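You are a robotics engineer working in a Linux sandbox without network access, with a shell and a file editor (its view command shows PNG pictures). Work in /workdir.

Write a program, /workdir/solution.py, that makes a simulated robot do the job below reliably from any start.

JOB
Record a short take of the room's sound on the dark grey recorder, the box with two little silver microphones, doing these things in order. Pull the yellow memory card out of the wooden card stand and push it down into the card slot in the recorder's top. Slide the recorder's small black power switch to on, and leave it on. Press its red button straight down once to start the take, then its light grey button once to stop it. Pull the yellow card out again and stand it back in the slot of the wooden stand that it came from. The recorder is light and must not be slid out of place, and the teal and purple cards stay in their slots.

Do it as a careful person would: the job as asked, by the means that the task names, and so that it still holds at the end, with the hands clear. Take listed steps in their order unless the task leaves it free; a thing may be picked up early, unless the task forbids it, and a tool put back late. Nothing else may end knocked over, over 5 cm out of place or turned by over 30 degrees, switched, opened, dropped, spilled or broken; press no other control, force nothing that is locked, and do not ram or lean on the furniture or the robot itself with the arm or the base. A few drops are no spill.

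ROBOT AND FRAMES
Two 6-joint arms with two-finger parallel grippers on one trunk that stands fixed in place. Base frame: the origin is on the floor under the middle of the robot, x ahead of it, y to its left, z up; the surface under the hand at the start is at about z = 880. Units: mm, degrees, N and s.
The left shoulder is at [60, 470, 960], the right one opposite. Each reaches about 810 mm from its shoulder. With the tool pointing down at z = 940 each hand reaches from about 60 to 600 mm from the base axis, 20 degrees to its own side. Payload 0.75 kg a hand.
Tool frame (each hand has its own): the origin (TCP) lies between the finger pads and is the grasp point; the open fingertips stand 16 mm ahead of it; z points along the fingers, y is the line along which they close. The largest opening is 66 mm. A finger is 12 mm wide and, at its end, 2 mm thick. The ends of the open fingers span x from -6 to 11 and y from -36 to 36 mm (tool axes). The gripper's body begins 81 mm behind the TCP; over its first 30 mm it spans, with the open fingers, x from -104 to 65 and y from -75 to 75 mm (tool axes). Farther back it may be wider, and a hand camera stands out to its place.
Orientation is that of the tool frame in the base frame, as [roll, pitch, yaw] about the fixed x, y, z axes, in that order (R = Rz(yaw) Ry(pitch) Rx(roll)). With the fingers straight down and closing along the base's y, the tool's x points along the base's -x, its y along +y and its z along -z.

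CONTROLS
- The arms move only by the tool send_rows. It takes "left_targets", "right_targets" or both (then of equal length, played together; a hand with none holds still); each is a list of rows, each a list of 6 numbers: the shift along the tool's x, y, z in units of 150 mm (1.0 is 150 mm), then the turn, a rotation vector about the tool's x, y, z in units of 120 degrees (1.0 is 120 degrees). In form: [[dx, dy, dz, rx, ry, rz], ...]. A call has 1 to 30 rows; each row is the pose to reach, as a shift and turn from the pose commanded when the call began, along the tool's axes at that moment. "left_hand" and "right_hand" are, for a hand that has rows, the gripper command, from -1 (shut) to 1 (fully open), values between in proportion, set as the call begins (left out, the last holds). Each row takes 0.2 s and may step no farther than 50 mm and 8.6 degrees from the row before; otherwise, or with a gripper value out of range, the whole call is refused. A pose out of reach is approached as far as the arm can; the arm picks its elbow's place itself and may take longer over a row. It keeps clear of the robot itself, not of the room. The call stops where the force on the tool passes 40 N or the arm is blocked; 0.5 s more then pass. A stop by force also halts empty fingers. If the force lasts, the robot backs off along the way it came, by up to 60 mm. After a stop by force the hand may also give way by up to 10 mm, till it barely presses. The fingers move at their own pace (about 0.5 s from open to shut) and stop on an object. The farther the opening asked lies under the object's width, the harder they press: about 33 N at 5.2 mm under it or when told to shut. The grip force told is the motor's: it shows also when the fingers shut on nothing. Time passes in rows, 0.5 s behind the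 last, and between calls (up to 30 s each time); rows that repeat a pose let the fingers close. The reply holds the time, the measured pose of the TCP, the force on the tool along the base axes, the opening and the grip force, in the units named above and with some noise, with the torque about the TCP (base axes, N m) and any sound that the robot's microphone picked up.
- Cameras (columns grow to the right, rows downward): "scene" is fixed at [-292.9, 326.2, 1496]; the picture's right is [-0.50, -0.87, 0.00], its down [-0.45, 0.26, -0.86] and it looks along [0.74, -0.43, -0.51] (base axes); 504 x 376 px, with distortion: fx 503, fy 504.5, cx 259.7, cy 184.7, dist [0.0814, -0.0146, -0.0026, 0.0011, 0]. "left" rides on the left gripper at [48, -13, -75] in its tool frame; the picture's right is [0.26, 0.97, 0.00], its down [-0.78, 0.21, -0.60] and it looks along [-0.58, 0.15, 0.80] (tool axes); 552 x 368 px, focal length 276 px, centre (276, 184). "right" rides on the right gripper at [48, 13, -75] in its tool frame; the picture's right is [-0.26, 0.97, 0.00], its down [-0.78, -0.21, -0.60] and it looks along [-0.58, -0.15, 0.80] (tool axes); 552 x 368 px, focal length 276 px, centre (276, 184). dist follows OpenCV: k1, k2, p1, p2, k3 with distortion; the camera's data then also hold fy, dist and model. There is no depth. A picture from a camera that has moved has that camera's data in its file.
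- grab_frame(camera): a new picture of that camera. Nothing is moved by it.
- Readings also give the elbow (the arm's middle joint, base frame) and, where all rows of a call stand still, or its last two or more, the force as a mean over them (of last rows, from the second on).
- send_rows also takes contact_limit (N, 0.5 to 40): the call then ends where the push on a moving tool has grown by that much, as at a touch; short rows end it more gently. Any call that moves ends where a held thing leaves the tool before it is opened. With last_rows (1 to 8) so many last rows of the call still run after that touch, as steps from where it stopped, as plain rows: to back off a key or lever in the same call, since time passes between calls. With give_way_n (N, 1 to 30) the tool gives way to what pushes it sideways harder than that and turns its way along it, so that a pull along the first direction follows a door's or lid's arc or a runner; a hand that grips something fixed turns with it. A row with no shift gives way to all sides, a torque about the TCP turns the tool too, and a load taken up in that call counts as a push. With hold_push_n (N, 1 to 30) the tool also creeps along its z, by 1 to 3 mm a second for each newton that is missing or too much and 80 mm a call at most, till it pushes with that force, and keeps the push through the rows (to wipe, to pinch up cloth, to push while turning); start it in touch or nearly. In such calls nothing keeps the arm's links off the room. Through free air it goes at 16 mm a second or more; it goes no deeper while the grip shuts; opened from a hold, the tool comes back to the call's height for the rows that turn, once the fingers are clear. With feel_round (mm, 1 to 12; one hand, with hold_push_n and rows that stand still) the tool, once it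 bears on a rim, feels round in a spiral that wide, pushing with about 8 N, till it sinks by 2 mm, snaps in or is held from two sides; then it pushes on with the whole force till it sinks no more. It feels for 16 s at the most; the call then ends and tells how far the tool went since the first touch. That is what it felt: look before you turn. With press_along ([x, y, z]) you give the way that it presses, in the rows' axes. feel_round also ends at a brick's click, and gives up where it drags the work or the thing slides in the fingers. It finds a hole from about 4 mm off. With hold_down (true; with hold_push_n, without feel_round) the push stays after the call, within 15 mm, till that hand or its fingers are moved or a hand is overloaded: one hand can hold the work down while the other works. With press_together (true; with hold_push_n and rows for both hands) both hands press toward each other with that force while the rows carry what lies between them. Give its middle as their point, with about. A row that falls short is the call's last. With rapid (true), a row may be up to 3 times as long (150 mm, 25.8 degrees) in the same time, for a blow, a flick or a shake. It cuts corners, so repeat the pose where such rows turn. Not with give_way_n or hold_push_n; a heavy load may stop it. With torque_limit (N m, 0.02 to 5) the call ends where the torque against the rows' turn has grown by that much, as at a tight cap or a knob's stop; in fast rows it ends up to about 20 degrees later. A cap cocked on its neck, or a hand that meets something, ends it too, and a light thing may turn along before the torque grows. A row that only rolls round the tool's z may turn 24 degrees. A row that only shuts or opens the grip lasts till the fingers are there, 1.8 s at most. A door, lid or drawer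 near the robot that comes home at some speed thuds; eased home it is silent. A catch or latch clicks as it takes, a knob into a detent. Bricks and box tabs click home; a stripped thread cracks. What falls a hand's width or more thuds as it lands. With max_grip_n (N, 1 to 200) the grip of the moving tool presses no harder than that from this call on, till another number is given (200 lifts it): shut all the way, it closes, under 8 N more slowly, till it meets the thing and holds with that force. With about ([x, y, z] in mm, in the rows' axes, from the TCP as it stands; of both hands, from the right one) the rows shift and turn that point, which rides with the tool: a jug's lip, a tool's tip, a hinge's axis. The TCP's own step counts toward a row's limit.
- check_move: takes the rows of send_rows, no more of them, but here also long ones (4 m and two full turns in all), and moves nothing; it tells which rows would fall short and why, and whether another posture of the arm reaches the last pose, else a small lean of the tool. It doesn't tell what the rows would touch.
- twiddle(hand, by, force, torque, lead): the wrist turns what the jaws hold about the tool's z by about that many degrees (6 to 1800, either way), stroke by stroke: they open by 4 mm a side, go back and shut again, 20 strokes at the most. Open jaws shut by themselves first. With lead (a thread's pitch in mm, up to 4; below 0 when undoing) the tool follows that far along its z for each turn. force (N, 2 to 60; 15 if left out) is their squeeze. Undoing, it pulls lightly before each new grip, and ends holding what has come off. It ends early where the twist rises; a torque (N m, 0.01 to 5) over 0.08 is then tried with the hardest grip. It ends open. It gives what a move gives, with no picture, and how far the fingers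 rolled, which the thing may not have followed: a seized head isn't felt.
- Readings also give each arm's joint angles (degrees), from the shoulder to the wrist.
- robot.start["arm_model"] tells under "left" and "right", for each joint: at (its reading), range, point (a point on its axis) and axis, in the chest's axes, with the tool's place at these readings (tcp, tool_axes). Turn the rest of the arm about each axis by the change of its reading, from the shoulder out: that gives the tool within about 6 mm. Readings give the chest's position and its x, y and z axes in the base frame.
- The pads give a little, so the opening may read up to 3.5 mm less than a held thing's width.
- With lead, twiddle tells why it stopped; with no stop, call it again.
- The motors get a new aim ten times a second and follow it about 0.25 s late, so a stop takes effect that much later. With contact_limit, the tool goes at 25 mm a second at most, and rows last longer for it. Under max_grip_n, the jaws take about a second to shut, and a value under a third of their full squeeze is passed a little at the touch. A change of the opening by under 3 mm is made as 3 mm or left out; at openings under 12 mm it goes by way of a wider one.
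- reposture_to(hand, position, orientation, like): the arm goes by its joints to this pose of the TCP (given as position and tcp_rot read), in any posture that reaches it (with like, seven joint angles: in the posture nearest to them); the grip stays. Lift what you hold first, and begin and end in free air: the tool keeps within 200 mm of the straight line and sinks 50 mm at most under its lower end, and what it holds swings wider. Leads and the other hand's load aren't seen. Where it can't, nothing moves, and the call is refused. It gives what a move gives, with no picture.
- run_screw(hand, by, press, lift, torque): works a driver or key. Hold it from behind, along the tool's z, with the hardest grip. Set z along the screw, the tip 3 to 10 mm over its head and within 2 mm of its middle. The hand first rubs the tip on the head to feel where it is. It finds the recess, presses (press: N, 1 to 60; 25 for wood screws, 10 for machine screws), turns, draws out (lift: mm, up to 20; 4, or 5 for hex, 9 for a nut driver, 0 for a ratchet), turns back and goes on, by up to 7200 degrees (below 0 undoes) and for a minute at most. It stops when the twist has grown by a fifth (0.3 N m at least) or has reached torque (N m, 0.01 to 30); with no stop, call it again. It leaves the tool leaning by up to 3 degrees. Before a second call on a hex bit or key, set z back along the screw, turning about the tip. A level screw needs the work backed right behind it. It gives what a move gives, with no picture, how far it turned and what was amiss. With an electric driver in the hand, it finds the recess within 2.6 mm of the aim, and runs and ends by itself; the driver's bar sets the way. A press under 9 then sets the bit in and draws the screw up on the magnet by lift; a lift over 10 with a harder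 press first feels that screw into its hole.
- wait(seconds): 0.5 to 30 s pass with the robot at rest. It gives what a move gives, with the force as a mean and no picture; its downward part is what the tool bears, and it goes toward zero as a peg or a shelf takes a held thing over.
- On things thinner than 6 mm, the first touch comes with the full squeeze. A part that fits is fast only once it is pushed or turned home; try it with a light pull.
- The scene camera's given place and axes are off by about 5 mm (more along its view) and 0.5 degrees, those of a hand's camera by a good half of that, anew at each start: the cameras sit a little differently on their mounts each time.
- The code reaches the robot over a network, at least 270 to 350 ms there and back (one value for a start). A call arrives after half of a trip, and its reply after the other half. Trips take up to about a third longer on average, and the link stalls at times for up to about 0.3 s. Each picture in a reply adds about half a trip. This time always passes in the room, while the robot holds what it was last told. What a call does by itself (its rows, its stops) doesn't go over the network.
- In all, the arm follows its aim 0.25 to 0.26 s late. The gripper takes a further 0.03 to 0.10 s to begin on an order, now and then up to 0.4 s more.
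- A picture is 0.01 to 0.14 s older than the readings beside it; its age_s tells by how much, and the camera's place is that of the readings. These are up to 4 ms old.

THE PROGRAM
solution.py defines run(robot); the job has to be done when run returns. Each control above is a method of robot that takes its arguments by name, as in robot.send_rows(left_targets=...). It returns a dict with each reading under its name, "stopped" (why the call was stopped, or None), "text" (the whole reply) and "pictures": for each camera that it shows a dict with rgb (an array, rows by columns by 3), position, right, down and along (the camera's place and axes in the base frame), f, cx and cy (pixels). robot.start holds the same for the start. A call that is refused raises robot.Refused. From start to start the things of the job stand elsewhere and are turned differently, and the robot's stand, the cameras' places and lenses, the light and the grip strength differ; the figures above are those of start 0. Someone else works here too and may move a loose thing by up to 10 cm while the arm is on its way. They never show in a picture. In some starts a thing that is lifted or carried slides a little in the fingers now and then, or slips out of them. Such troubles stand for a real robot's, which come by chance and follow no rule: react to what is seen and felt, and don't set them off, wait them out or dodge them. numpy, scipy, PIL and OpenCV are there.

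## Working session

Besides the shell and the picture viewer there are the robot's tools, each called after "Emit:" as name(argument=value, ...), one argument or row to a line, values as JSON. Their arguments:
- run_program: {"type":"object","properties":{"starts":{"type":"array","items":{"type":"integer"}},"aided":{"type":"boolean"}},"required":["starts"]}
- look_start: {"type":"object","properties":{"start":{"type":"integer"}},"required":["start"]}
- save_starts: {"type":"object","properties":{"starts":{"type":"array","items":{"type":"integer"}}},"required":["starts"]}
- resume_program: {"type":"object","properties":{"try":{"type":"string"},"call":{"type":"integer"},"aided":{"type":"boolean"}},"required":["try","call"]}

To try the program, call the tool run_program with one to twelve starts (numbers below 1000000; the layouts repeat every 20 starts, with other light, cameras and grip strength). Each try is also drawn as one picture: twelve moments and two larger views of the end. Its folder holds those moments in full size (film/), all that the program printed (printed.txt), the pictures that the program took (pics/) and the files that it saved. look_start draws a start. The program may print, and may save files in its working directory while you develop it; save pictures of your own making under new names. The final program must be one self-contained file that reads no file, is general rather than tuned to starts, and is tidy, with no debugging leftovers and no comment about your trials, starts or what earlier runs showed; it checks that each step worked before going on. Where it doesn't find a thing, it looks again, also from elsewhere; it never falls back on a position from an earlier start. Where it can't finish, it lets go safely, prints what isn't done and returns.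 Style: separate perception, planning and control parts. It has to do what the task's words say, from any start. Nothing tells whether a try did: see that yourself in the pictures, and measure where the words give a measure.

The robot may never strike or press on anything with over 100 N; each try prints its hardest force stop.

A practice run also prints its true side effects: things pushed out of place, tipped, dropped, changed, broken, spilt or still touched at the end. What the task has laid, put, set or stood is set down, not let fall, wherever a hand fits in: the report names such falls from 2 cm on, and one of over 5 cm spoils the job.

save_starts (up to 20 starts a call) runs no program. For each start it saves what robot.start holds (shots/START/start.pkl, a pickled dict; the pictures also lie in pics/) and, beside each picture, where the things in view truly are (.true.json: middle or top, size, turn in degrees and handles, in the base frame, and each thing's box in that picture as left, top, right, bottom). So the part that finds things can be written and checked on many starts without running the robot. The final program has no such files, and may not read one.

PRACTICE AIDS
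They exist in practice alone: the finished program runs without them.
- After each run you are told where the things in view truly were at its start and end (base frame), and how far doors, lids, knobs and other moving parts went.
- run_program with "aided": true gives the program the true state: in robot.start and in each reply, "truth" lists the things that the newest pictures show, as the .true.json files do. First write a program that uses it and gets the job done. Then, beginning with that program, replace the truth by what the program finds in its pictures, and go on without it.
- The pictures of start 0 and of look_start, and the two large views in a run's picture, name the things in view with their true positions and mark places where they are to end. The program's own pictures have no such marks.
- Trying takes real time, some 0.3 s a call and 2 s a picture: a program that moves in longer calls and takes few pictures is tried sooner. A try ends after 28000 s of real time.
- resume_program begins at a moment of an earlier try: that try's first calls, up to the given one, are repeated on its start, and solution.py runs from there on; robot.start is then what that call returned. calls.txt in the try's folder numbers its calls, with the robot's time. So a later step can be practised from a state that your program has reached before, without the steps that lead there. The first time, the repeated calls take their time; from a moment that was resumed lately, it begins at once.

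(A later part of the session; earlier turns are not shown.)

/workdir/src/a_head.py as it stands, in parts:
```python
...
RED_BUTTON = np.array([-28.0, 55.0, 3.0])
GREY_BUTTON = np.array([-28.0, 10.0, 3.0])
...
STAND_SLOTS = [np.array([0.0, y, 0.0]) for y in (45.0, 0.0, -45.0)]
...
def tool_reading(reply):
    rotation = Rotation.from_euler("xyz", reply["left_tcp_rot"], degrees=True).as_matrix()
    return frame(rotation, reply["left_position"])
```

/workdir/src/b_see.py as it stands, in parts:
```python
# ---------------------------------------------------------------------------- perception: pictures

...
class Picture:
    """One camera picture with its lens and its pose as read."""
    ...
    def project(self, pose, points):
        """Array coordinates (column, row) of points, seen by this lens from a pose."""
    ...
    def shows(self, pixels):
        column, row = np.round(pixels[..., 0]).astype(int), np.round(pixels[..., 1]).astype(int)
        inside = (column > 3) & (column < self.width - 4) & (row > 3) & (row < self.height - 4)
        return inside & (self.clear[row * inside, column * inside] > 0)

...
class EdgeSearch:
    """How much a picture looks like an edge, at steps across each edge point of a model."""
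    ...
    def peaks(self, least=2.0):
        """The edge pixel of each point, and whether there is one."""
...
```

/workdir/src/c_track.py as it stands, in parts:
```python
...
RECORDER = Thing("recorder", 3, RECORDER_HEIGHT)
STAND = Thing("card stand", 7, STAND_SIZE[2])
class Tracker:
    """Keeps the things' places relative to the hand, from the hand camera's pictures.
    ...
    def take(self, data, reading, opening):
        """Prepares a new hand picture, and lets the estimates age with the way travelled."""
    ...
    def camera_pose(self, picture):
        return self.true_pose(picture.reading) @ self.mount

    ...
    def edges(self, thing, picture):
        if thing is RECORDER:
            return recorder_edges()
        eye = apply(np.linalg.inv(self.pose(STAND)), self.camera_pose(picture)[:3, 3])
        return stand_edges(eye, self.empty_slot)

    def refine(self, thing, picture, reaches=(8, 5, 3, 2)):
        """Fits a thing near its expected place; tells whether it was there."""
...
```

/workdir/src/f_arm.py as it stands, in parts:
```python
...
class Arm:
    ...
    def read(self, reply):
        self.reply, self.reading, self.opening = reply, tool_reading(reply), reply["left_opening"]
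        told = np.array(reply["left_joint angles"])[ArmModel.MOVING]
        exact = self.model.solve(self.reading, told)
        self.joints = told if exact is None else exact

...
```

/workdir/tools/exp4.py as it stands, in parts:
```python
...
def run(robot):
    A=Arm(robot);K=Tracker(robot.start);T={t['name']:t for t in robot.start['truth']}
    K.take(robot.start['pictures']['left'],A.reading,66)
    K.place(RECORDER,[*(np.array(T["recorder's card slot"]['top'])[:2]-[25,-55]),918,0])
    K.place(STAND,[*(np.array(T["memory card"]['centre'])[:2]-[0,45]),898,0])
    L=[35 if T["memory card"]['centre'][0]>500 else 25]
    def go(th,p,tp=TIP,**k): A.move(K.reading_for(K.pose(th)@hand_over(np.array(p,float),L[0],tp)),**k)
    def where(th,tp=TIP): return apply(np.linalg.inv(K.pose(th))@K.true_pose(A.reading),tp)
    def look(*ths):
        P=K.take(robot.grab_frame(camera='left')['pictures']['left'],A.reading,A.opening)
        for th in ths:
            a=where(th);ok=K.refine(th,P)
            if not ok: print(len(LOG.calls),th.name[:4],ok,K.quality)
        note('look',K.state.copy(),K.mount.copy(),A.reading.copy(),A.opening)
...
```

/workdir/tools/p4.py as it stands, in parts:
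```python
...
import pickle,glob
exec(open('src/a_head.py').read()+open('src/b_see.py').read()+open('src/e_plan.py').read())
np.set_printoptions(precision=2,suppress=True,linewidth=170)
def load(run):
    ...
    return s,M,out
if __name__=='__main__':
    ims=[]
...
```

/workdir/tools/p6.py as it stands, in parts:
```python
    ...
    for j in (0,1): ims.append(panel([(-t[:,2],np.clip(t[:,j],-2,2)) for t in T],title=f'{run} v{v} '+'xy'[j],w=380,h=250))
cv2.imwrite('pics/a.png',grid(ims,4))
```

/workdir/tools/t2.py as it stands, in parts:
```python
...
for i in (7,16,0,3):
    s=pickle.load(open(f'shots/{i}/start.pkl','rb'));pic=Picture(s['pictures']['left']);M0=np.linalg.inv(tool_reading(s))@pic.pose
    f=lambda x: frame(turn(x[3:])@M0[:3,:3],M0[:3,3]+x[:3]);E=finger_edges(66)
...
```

Emit:
save_starts(
  starts=[20,21,22,23,24,25,26,27,28,29,30,31,32,33,34,35,36,37,38,39],
)

```text
shots/20: start.pkl, pics/000_scene.true.json, pics/000_right.true.json, pics/000_left.true.json
shots/21: start.pkl, pics/000_scene.true.json, pics/000_right.true.json, pics/000_left.true.json
shots/22: start.pkl, pics/000_scene.true.json, pics/000_right.true.json, pics/000_left.true.json
shots/23: start.pkl, pics/000_scene.true.json, pics/000_right.true.json, pics/000_left.true.json
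shots/24: start.pkl, pics/000_scene.true.json, pics/000_right.true.json, pics/000_left.true.json
shots/25: start.pkl, pics/000_scene.true.json, pics/000_right.true.json, pics/000_left.true.json
shots/26: start.pkl, pics/000_scene.true.json, pics/000_right.true.json, pics/000_left.true.json
shots/27: start.pkl, pics/000_scene.true.json, pics/000_right.true.json, pics/000_left.true.json
shots/28: start.pkl, pics/000_scene.true.json, pics/000_right.true.json, pics/000_left.true.json
shots/29: start.pkl, pics/000_scene.true.json, pics/000_right.true.json, pics/000_left.true.json
shots/30: start.pkl, pics/000_scene.true.json, pics/000_right.true.json, pics/000_left.true.json
shots/31: start.pkl, pics/000_scene.true.json, pics/000_right.true.json, pics/000_left.true.json
shots/32: start.pkl, pics/000_scene.true.json, pics/000_right.true.json, pics/000_left.true.json
shots/33: start.pkl, pics/000_scene.true.json, pics/000_right.true.json, pics/000_left.true.json
shots/34: start.pkl, pics/000_scene.true.json, pics/000_right.true.json, pics/000_left.true.json
shots/35: start.pkl, pics/000_scene.true.json, pics/000_right.true.json, pics/000_left.true.json
shots/36: start.pkl, pics/000_scene.true.json, pics/000_right.true.json, pics/000_left.true.json
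shots/37: start.pkl, pics/000_scene.true.json, pics/000_right.true.json, pics/000_left.true.json
shots/38: start.pkl, pics/000_scene.true.json, pics/000_right.true.json, pics/000_left.true.json
shots/39: start.pkl, pics/000_scene.true.json, pics/000_right.true.json, pics/000_left.true.json
```

Emit:
save_starts(
  starts=[40,41,42,43,44,45,46,47,48,49,50,51,52,53,54,55,56,57,58,59],
)

```text
shots/40: start.pkl, pics/000_scene.true.json, pics/000_right.true.json, pics/000_left.true.json
shots/41: start.pkl, pics/000_scene.true.json, pics/000_right.true.json, pics/000_left.true.json
shots/42: start.pkl, pics/000_scene.true.json, pics/000_right.true.json, pics/000_left.true.json
shots/43: start.pkl, pics/000_scene.true.json, pics/000_right.true.json, pics/000_left.true.json
shots/44: start.pkl, pics/000_scene.true.json, pics/000_right.true.json, pics/000_left.true.json
shots/45: start.pkl, pics/000_scene.true.json, pics/000_right.true.json, pics/000_left.true.json
shots/46: start.pkl, pics/000_scene.true.json, pics/000_right.true.json, pics/000_left.true.json
shots/47: start.pkl, pics/000_scene.true.json, pics/000_right.true.json, pics/000_left.true.json
shots/48: start.pkl, pics/000_scene.true.json, pics/000_right.true.json, pics/000_left.true.json
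shots/49: start.pkl, pics/000_scene.true.json, pics/000_right.true.json, pics/000_left.true.json
shots/50: start.pkl, pics/000_scene.true.json, pics/000_right.true.json, pics/000_left.true.json
shots/51: start.pkl, pics/000_scene.true.json, pics/000_right.true.json, pics/000_left.true.json
shots/52: start.pkl, pics/000_scene.true.json, pics/000_right.true.json, pics/000_left.true.json
shots/53: start.pkl, pics/000_scene.true.json, pics/000_right.true.json, pics/000_left.true.json
shots/54: start.pkl, pics/000_scene.true.json, pics/000_right.true.json, pics/000_left.true.json
shots/55: start.pkl, pics/000_scene.true.json, pics/000_right.true.json, pics/000_left.true.json
shots/56: start.pkl, pics/000_scene.true.json, pics/000_right.true.json, pics/000_left.true.json
shots/57: start.pkl, pics/000_scene.true.json, pics/000_right.true.json, pics/000_left.true.json
shots/58: start.pkl, pics/000_scene.true.json, pics/000_right.true.json, pics/000_left.true.json
shots/59: start.pkl, pics/000_scene.true.json, pics/000_right.true.json, pics/000_left.true.json
```

```bash
cd /workdir; cat > tools/sc.py <<'E'
import pickle,json,glob
exec(open('src/a_head.py').read()+open('src/b_see.py').read())
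def truth(i):
    T={}
    for c in ('right','left','scene'):
        for t in json.load(open(f'shots/{i%20}/pics/000_{c}.true.json'))['things']: T.setdefault(t['name'],t)
    for j in (i%20+20,i%20+40):
      for c in ('right','left','scene'):
        for t in json.load(open(f'shots/{j}/pics/000_{c}.true.json'))['things']: T.setdefault(t['name'],t)
    r=np.array(T["recorder's card slot"]['top'])-[25,-55,-12];return r,r+[-20,-180,-20]
if __name__=='__main__':
    out=[]
    for i in range(20,60):
        s=pickle.load(open(f'shots/{i}/start.pkl','rb'));P=Picture(s['pictures']['scene']);r,st=truth(i)
        X,Y=np.meshgrid(np.arange(80,-80,-1.25),np.arange(110,-280,-1.25),indexing='ij');uv=P.project(P.pose,np.stack([X+r[0],Y+r[1],X*0+908],-1)).astype(np.float32)
        o=cv2.remap(P.rgb.astype(np.uint8),uv[...,0],uv[...,1],cv2.INTER_CUBIC);cv2.putText(o,str(i),(2,12),0,.4,(0,255,255));out.append(o)
    cv2.imwrite('pics/a.png',np.vstack([np.hstack(out[i:i+5]) for i in range(0,40,5)])[:,:,::-1])
E
python tools/sc.py
```

```text
(no output)
```

View /workdir/pics/a.png

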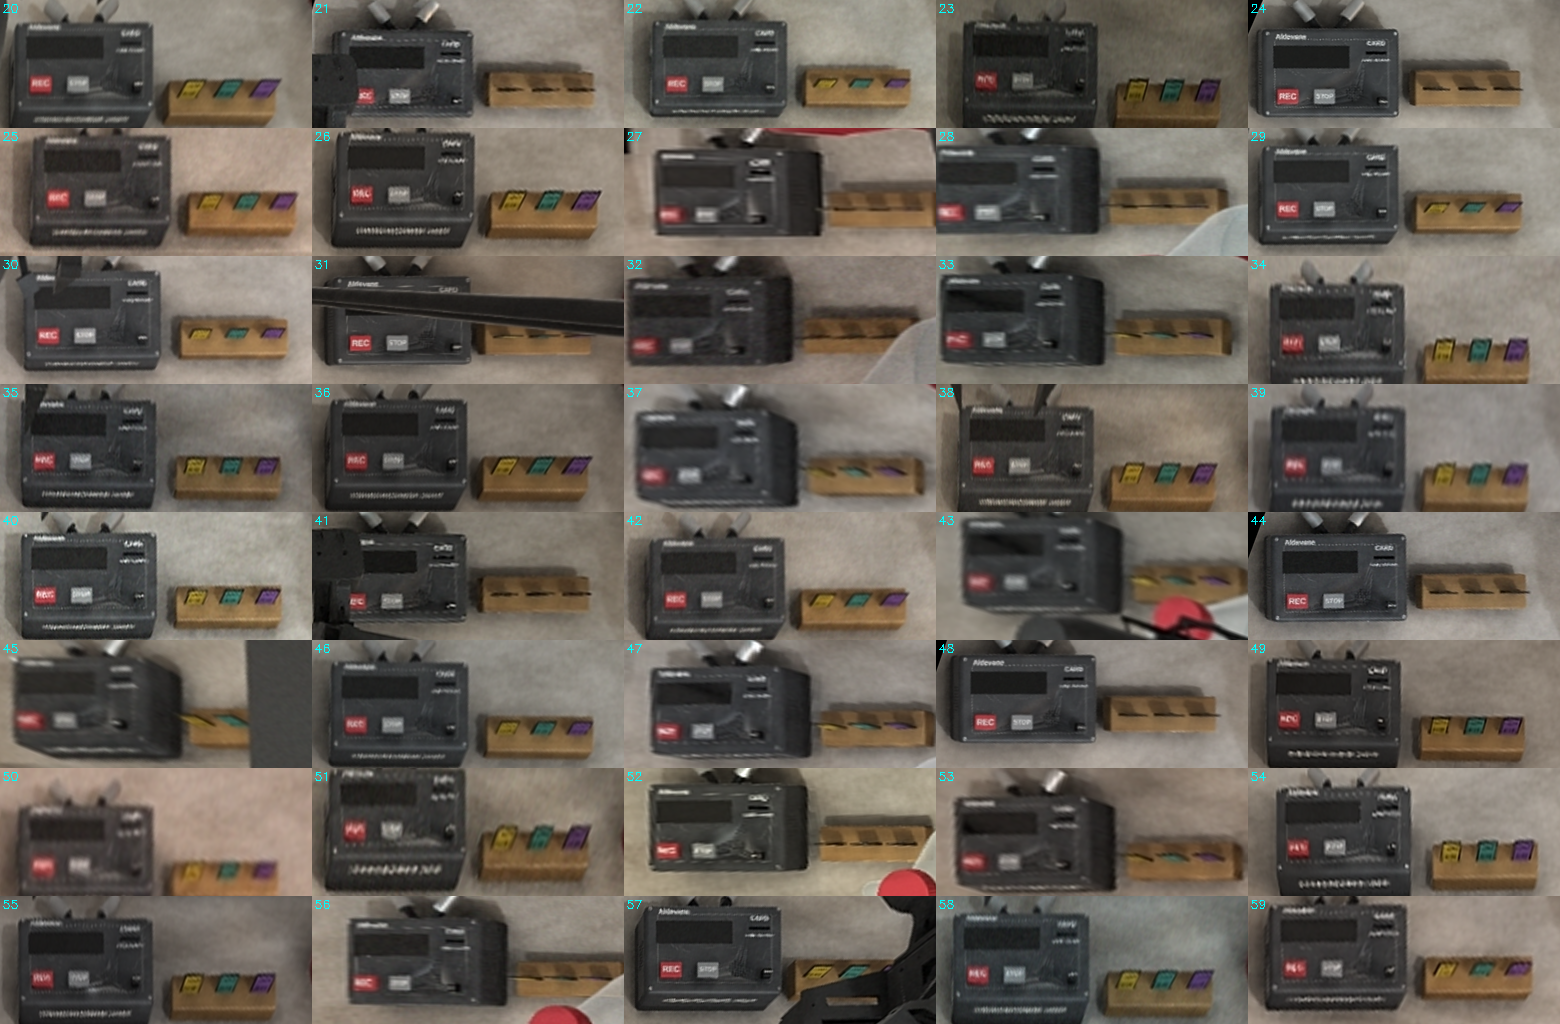

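```bash
cd /workdir; cat > tools/dv.py <<'E'
import sys,pickle,glob,time
sys.path.insert(0,'tools')
exec(''.join(open(f).read() for f in sorted(glob.glob('src/[a-y]_*.py'))))
np.set_printoptions(precision=2,suppress=True,linewidth=170)
def loadrun(run): return pickle.load(open(glob.glob('runs/'+run+'*')[0]+'/log.pkl','rb'))
def gam(a,g=.7): return (255*(np.clip(a,0,255)/255.)**g).astype(np.uint8)
def lookat(run,call):
    s,calls,notes=run
    n=[n for n in notes if n[0]==call and n[1]=='look'][-1]
    K=Tracker(s);K.state=n[2].copy();K.mount=n[3];K.mount_quality=1;K.last_reading=n[4];P=K.take(calls[call-1][3]['left'],n[4],n[5]);return K,P
def overlay(P,items,box=(0,0,552,368),sc=2,g=.7,reach=3):
    im=cv2.resize(gam(P.rgb[box[1]:box[3],box[0]:box[2]],g),None,fx=sc,fy=sc,interpolation=cv2.INTER_CUBIC)
    for pose,E in items:
        S=EdgeSearch(P,pose,E,reach);px,ok=S.peaks();e=((px-S.pixels)*S.normal).sum(1)
        for p,o,d,v in zip(S.pixels,ok,e,S.visible):
            if v: cv2.circle(im,tuple(np.round((p+.5-box[:2])*sc-.5).astype(int)),1,(0,255,0) if o and abs(d)<.8 else (0,200,255) if o else (255,0,0),-1)
    return im
def save(ims,cols):
    ims=list(ims);h=max(i.shape[0] for i in ims);w=max(i.shape[1] for i in ims);ims=[np.pad(i,((0,h-i.shape[0]),(0,w-i.shape[1]),(0,0))) for i in ims]
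    while len(ims)%cols: ims.append(ims[0]*0)
    cv2.imwrite('pics/a.png',np.vstack([np.hstack(ims[i:i+cols]) for i in range(0,len(ims),cols)])[:,:,::-1])
E
cat > tools/t3.py <<'E'
exec(open('tools/dv.py').read())
R=loadrun('011');out=[]
for c in (8,10,35,191):
    K,P=lookat(R,c);K.empty_slot=STAND_SLOTS[0] if c>30 else None
    K.covariance=np.diag([.3]*3+[3,3,3,1]*2)**2
    print(c,K.refine(RECORDER,P),K.quality,K.refine(STAND,P),K.quality,np.linalg.inv(K.pose(RECORDER))@K.pose(STAND)[:,3],K.state[10]-K.state[6])
    out.append(overlay(P,[(np.linalg.inv(K.pose(t))@K.camera_pose(P),K.edges(t,P)) for t in (RECORDER,STAND)],(170,0,400,260),1.8*2))
save(out[::2]+out[3:],3)
E
python tools/t3.py
```

```text
8 True (114, 114) True (91, 91) [ -19.82 -179.34  -22.59    1.  ] 0.06212104967534393
10 False (26, 26) True (57, 57) [ -20.64 -178.47  -21.74    1.  ] 0.09344935971134671
35 False (5, 6) True (116, 116) [ -20.2  -178.25  -23.68    1.  ] 0.27505425264363936
191 False (0, 0) True (58, 64) [ -22.1  -179.55  -21.13    1.  ] 0.36971859966749737
```

View /workdir/pics/a.png

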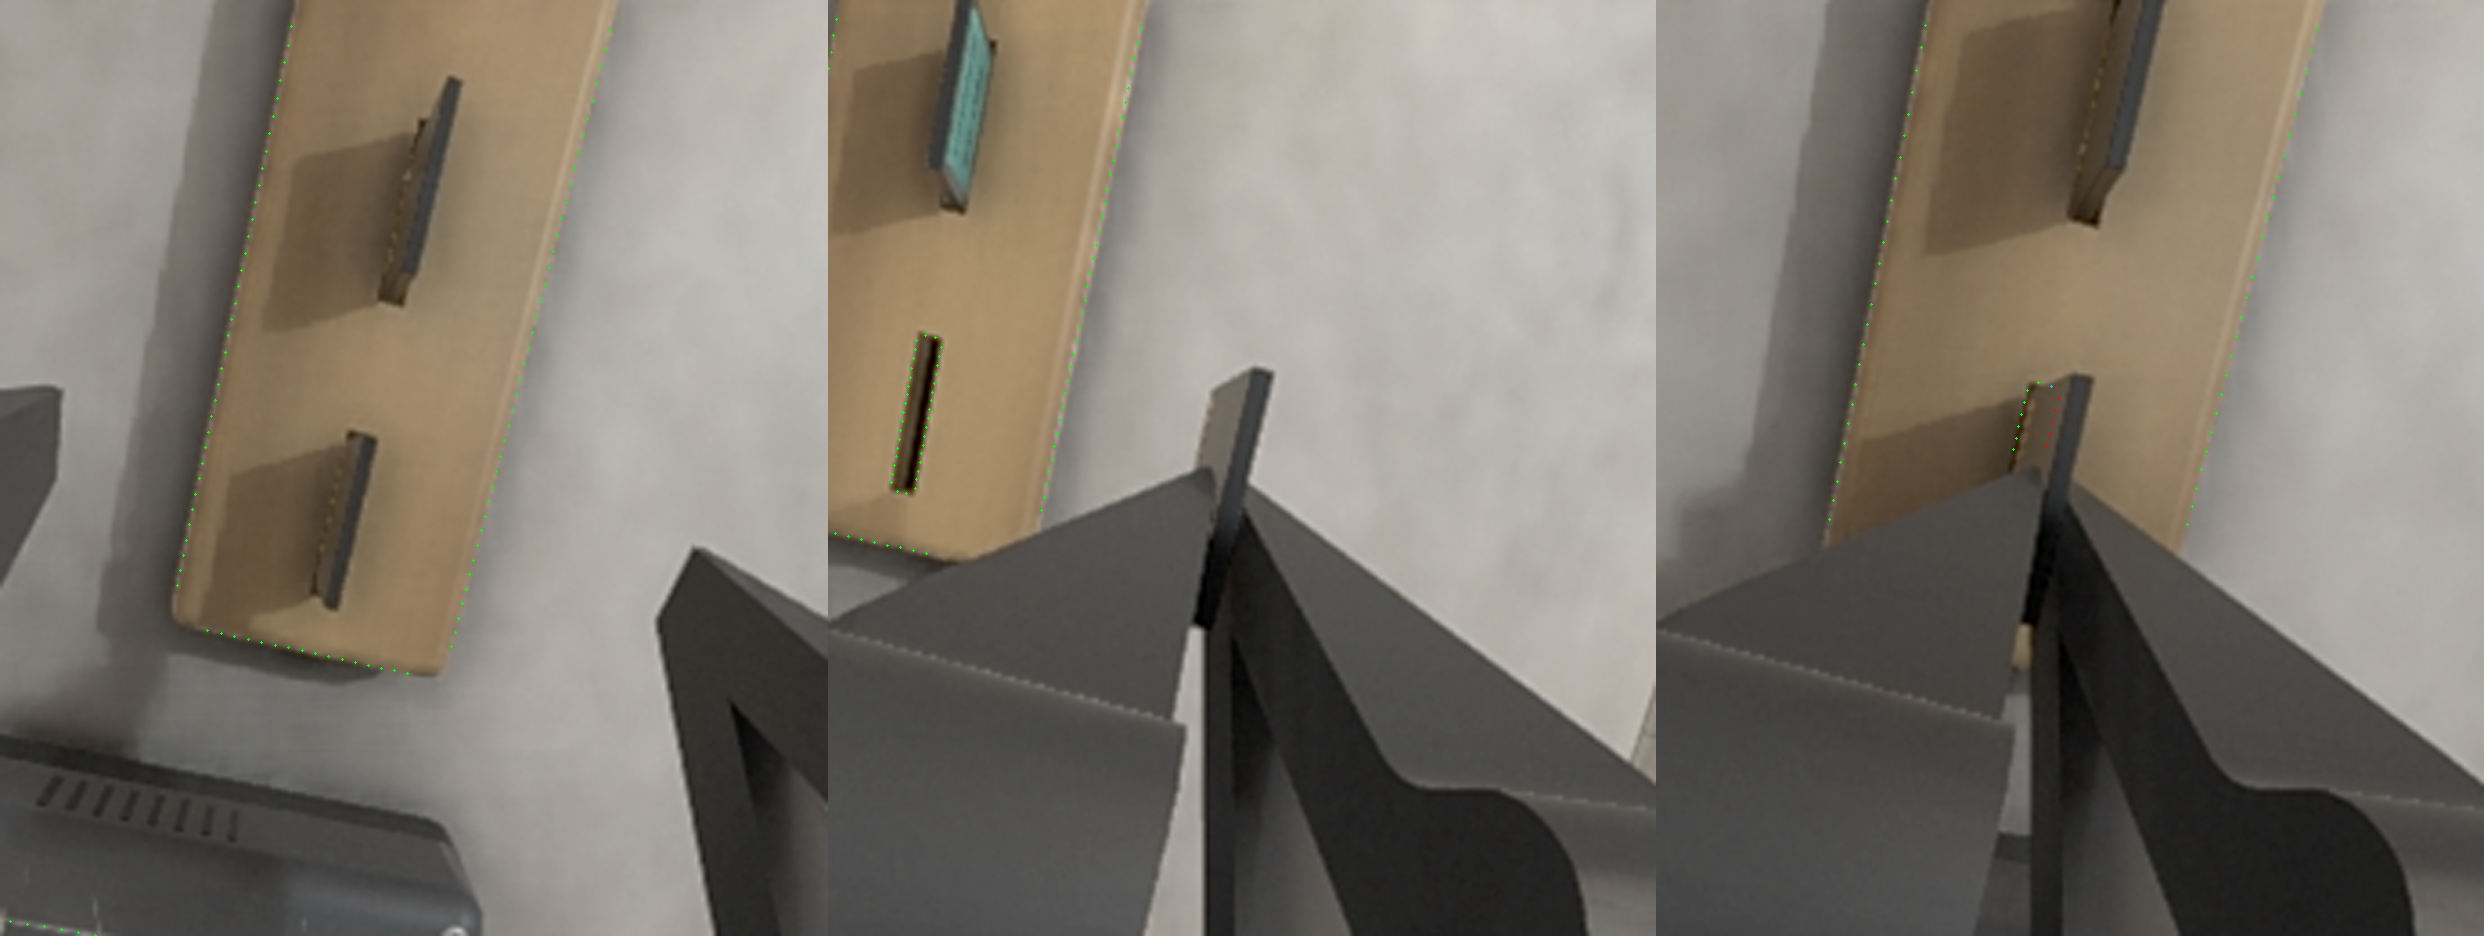

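```bash
cd /workdir; cat > src/b_spot.py <<'E'
# ---------------------------------------------------------------------------- perception: colours

def ramp(values, low, high):
    return np.clip((values - low) / (high - low), 0.0, 1.0)


def colour_maps(picture):
    """How much each pixel looks red, wooden, yellow, dark or light grey, from 0 to 1."""
    rgb = cv2.GaussianBlur(picture.rgb, (0, 0), 0.6) + 5.0
    grey = rgb.mean(2)
    low, high = np.percentile(grey[picture.clear > 0], [60, 95])
    neutral = (picture.clear > 0) & (grey >= low) & (grey <= high) & (np.ptp(rgb, axis=2) < 0.35 * grey)
    rgb /= np.median(rgb[neutral], axis=0) if neutral.sum() > 200 else high
    warm, sunny = np.log(rgb[..., 0] / rgb[..., 1]), np.log(rgb[..., 1] / rgb[..., 2])
    body = cv2.medianBlur((np.clip(rgb.mean(2), 0, 2) * 127).astype(np.uint8), 3) / 127.0
    dark = ramp(body, 0.62, 0.45) * ramp(np.hypot(warm, sunny), 0.5, 0.3)
    return {
        "red": ramp(warm, 0.3, 0.55) * ramp(sunny, 0.4, 0.25),
        "wood": ramp(sunny, 0.17, 0.3) * ramp(warm, 0.02, 0.1) * ramp(warm, 0.7, 0.5),
        "yellow": ramp(sunny - 1.5 * warm, 0.35, 0.6) * ramp(warm, -0.3, -0.15),
        "dark": dark,
        "light": ramp(body, 0.42, 0.62) * ramp(np.hypot(warm, sunny), 0.35, 0.2),
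    }


def patch(centre, size, hole=(0.0, 0.0)):
    """A test for lying in a level rectangle, but not in a smaller one about the same centre."""
    def contains(x, y):
        dx, dy = 2 * np.abs(x - centre[0]), 2 * np.abs(y - centre[1])
        return (dx < size[0]) & (dy < size[1]) & ~((dx < hole[0]) & (dy < hole[1]))
    return contains


RECORDER_LOOKS = [("red", 3, patch(RED_BUTTON, (14, 22))), ("dark", 2, patch(RED_BUTTON, (42, 52), (26, 34))),
                  ("light", 2, patch(GREY_BUTTON, (14, 22))), ("dark", 1, patch(GREY_BUTTON, (42, 52), (26, 34))),
                  ("dark", 2, patch((0, -48), (96, 60)))]
STAND_LOOKS = [("wood", 3, patch((0, 0), (40, 130))), ("wood", -1, patch((0, 0), (80, 110), (56, 110))),
               ("wood", -1, patch((0, 0), (40, 170), (40, 146)))]


def spot(picture, pose, looks, height, centre, radius, yaws, cell=3.0):
    """Where on a level plane a pattern of colours shows best: (score up to 1, (x, y, z, yaw))."""
    maps = colour_maps(picture)
    span = np.arange(-radius - 90, radius + 91, cell)
    x, y = np.meshgrid(span + centre[0], span + centre[1], indexing="ij")
    pixels = picture.project(pose, np.stack([x, y, np.full_like(x, height)], -1)).astype(np.float32)
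    shown = picture.shows(pixels)
    plane = {name: (2 * cv2.remap(maps[name].astype(np.float32), pixels, None, cv2.INTER_LINEAR) - 1) * shown
             for name in {look[0] for look in looks}}
    allowed = np.hypot(x - centre[0], y - centre[1]) <= radius
    near = np.meshgrid(*[np.arange(-32, 33) * cell] * 2, indexing="ij")
    best = (-1.0, None)
    for yaw in yaws:
        cos, sin = np.cos(np.radians(yaw)), np.sin(np.radians(yaw))
        kernels = dict.fromkeys(plane, 0.0)
        for name, weight, contains in looks:
            inside = contains(cos * near[0] + sin * near[1], cos * near[1] - sin * near[0])
            kernels[name] = kernels[name] + weight * inside / inside.sum()
        score = sum(cv2.filter2D(plane[name], -1, kernel, borderType=cv2.BORDER_CONSTANT) for name, kernel in kernels.items())
        score = np.where(allowed, cv2.GaussianBlur(score, (0, 0), 0.7), -np.inf) / sum(abs(look[1]) for look in looks)
        index = np.unravel_index(score.argmax(), score.shape)
        if score[index] > best[0]:
            best = (float(score[index]), np.array([x[index], y[index], height, yaw]))
    return best


E
cat > tools/t4.py <<'E'
exec(open('tools/dv.py').read())
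from sc import truth
t0=time.time();rows=[]
for i in range(60):
    s=pickle.load(open(f'shots/{i}/start.pkl','rb'));r,st=truth(i);o=[]
    for cam in ('scene','left'):
        P=Picture(s['pictures'][cam]);pose=P.pose
        if cam=='left':
            K=Tracker(s);P=K.take(s['pictures'][cam],tool_reading(s),66);pose=K.camera_pose(P)
        for L,h,tr,yaws in ((RECORDER_LOOKS,918,r,range(-90,91,10)),(STAND_LOOKS,893,st,range(-90,90,10))):
            sc,p=spot(P,pose,L,h,(400,200),400,yaws);o.append([sc,np.hypot(*(p[:2]-tr[:2])),p[3]])
    rows.append(o)
rows=np.array(rows);print(time.time()-t0)
for k,n in enumerate(['scene rec','scene stand','left rec','left stand']):
    a=rows[:,k];good=a[:,1]<55;print(n,good.sum(),'good scores',np.sort(a[good,0])[:8],'med',np.median(a[good,0]),'yaw',np.sort(abs(a[good,2]))[-6:],'bad',[(int(i),round(a[i,0],2)) for i in np.argsort(-a[:,0]*~good)[:min(8,(~good).sum())]])
E
python tools/t4.py | sed 's/np.float64//g'
```

```text
108.0500237941742
scene rec 59 good scores [0.48 0.49 0.52 0.52 0.56 0.6  0.62 0.63] med 0.7454540133476257 yaw [ 0.  0.  0.  0.  0. 10.] bad [(45, (0.64))]
scene stand 59 good scores [0.33 0.38 0.42 0.63 0.67 0.73 0.75 0.77] med 0.8117035031318665 yaw [10. 10. 10. 10. 10. 10.] bad [(5, (0.33))]
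left rec 39 good scores [0.29 0.31 0.34 0.35 0.35 0.36 0.38 0.4 ] med 0.509124219417572 yaw [10. 10. 10. 10. 10. 10.] bad [(35, (0.37)), (55, (0.36)), (39, (0.36)), (58, (0.36)), (53, (0.35)), (10, (0.35)), (42, (0.35)), (22, (0.35))]
left stand 16 good scores [0.24 0.24 0.25 0.27 0.27 0.28 0.29 0.33] med 0.3375614136457443 yaw [ 0. 10. 10. 10. 20. 20.] bad [(8, (0.22)), (51, (0.21)), (3, (0.21)), (43, (0.2)), (41, (0.2)), (58, (0.2)), (50, (0.2)), (19, (0.2))]
```

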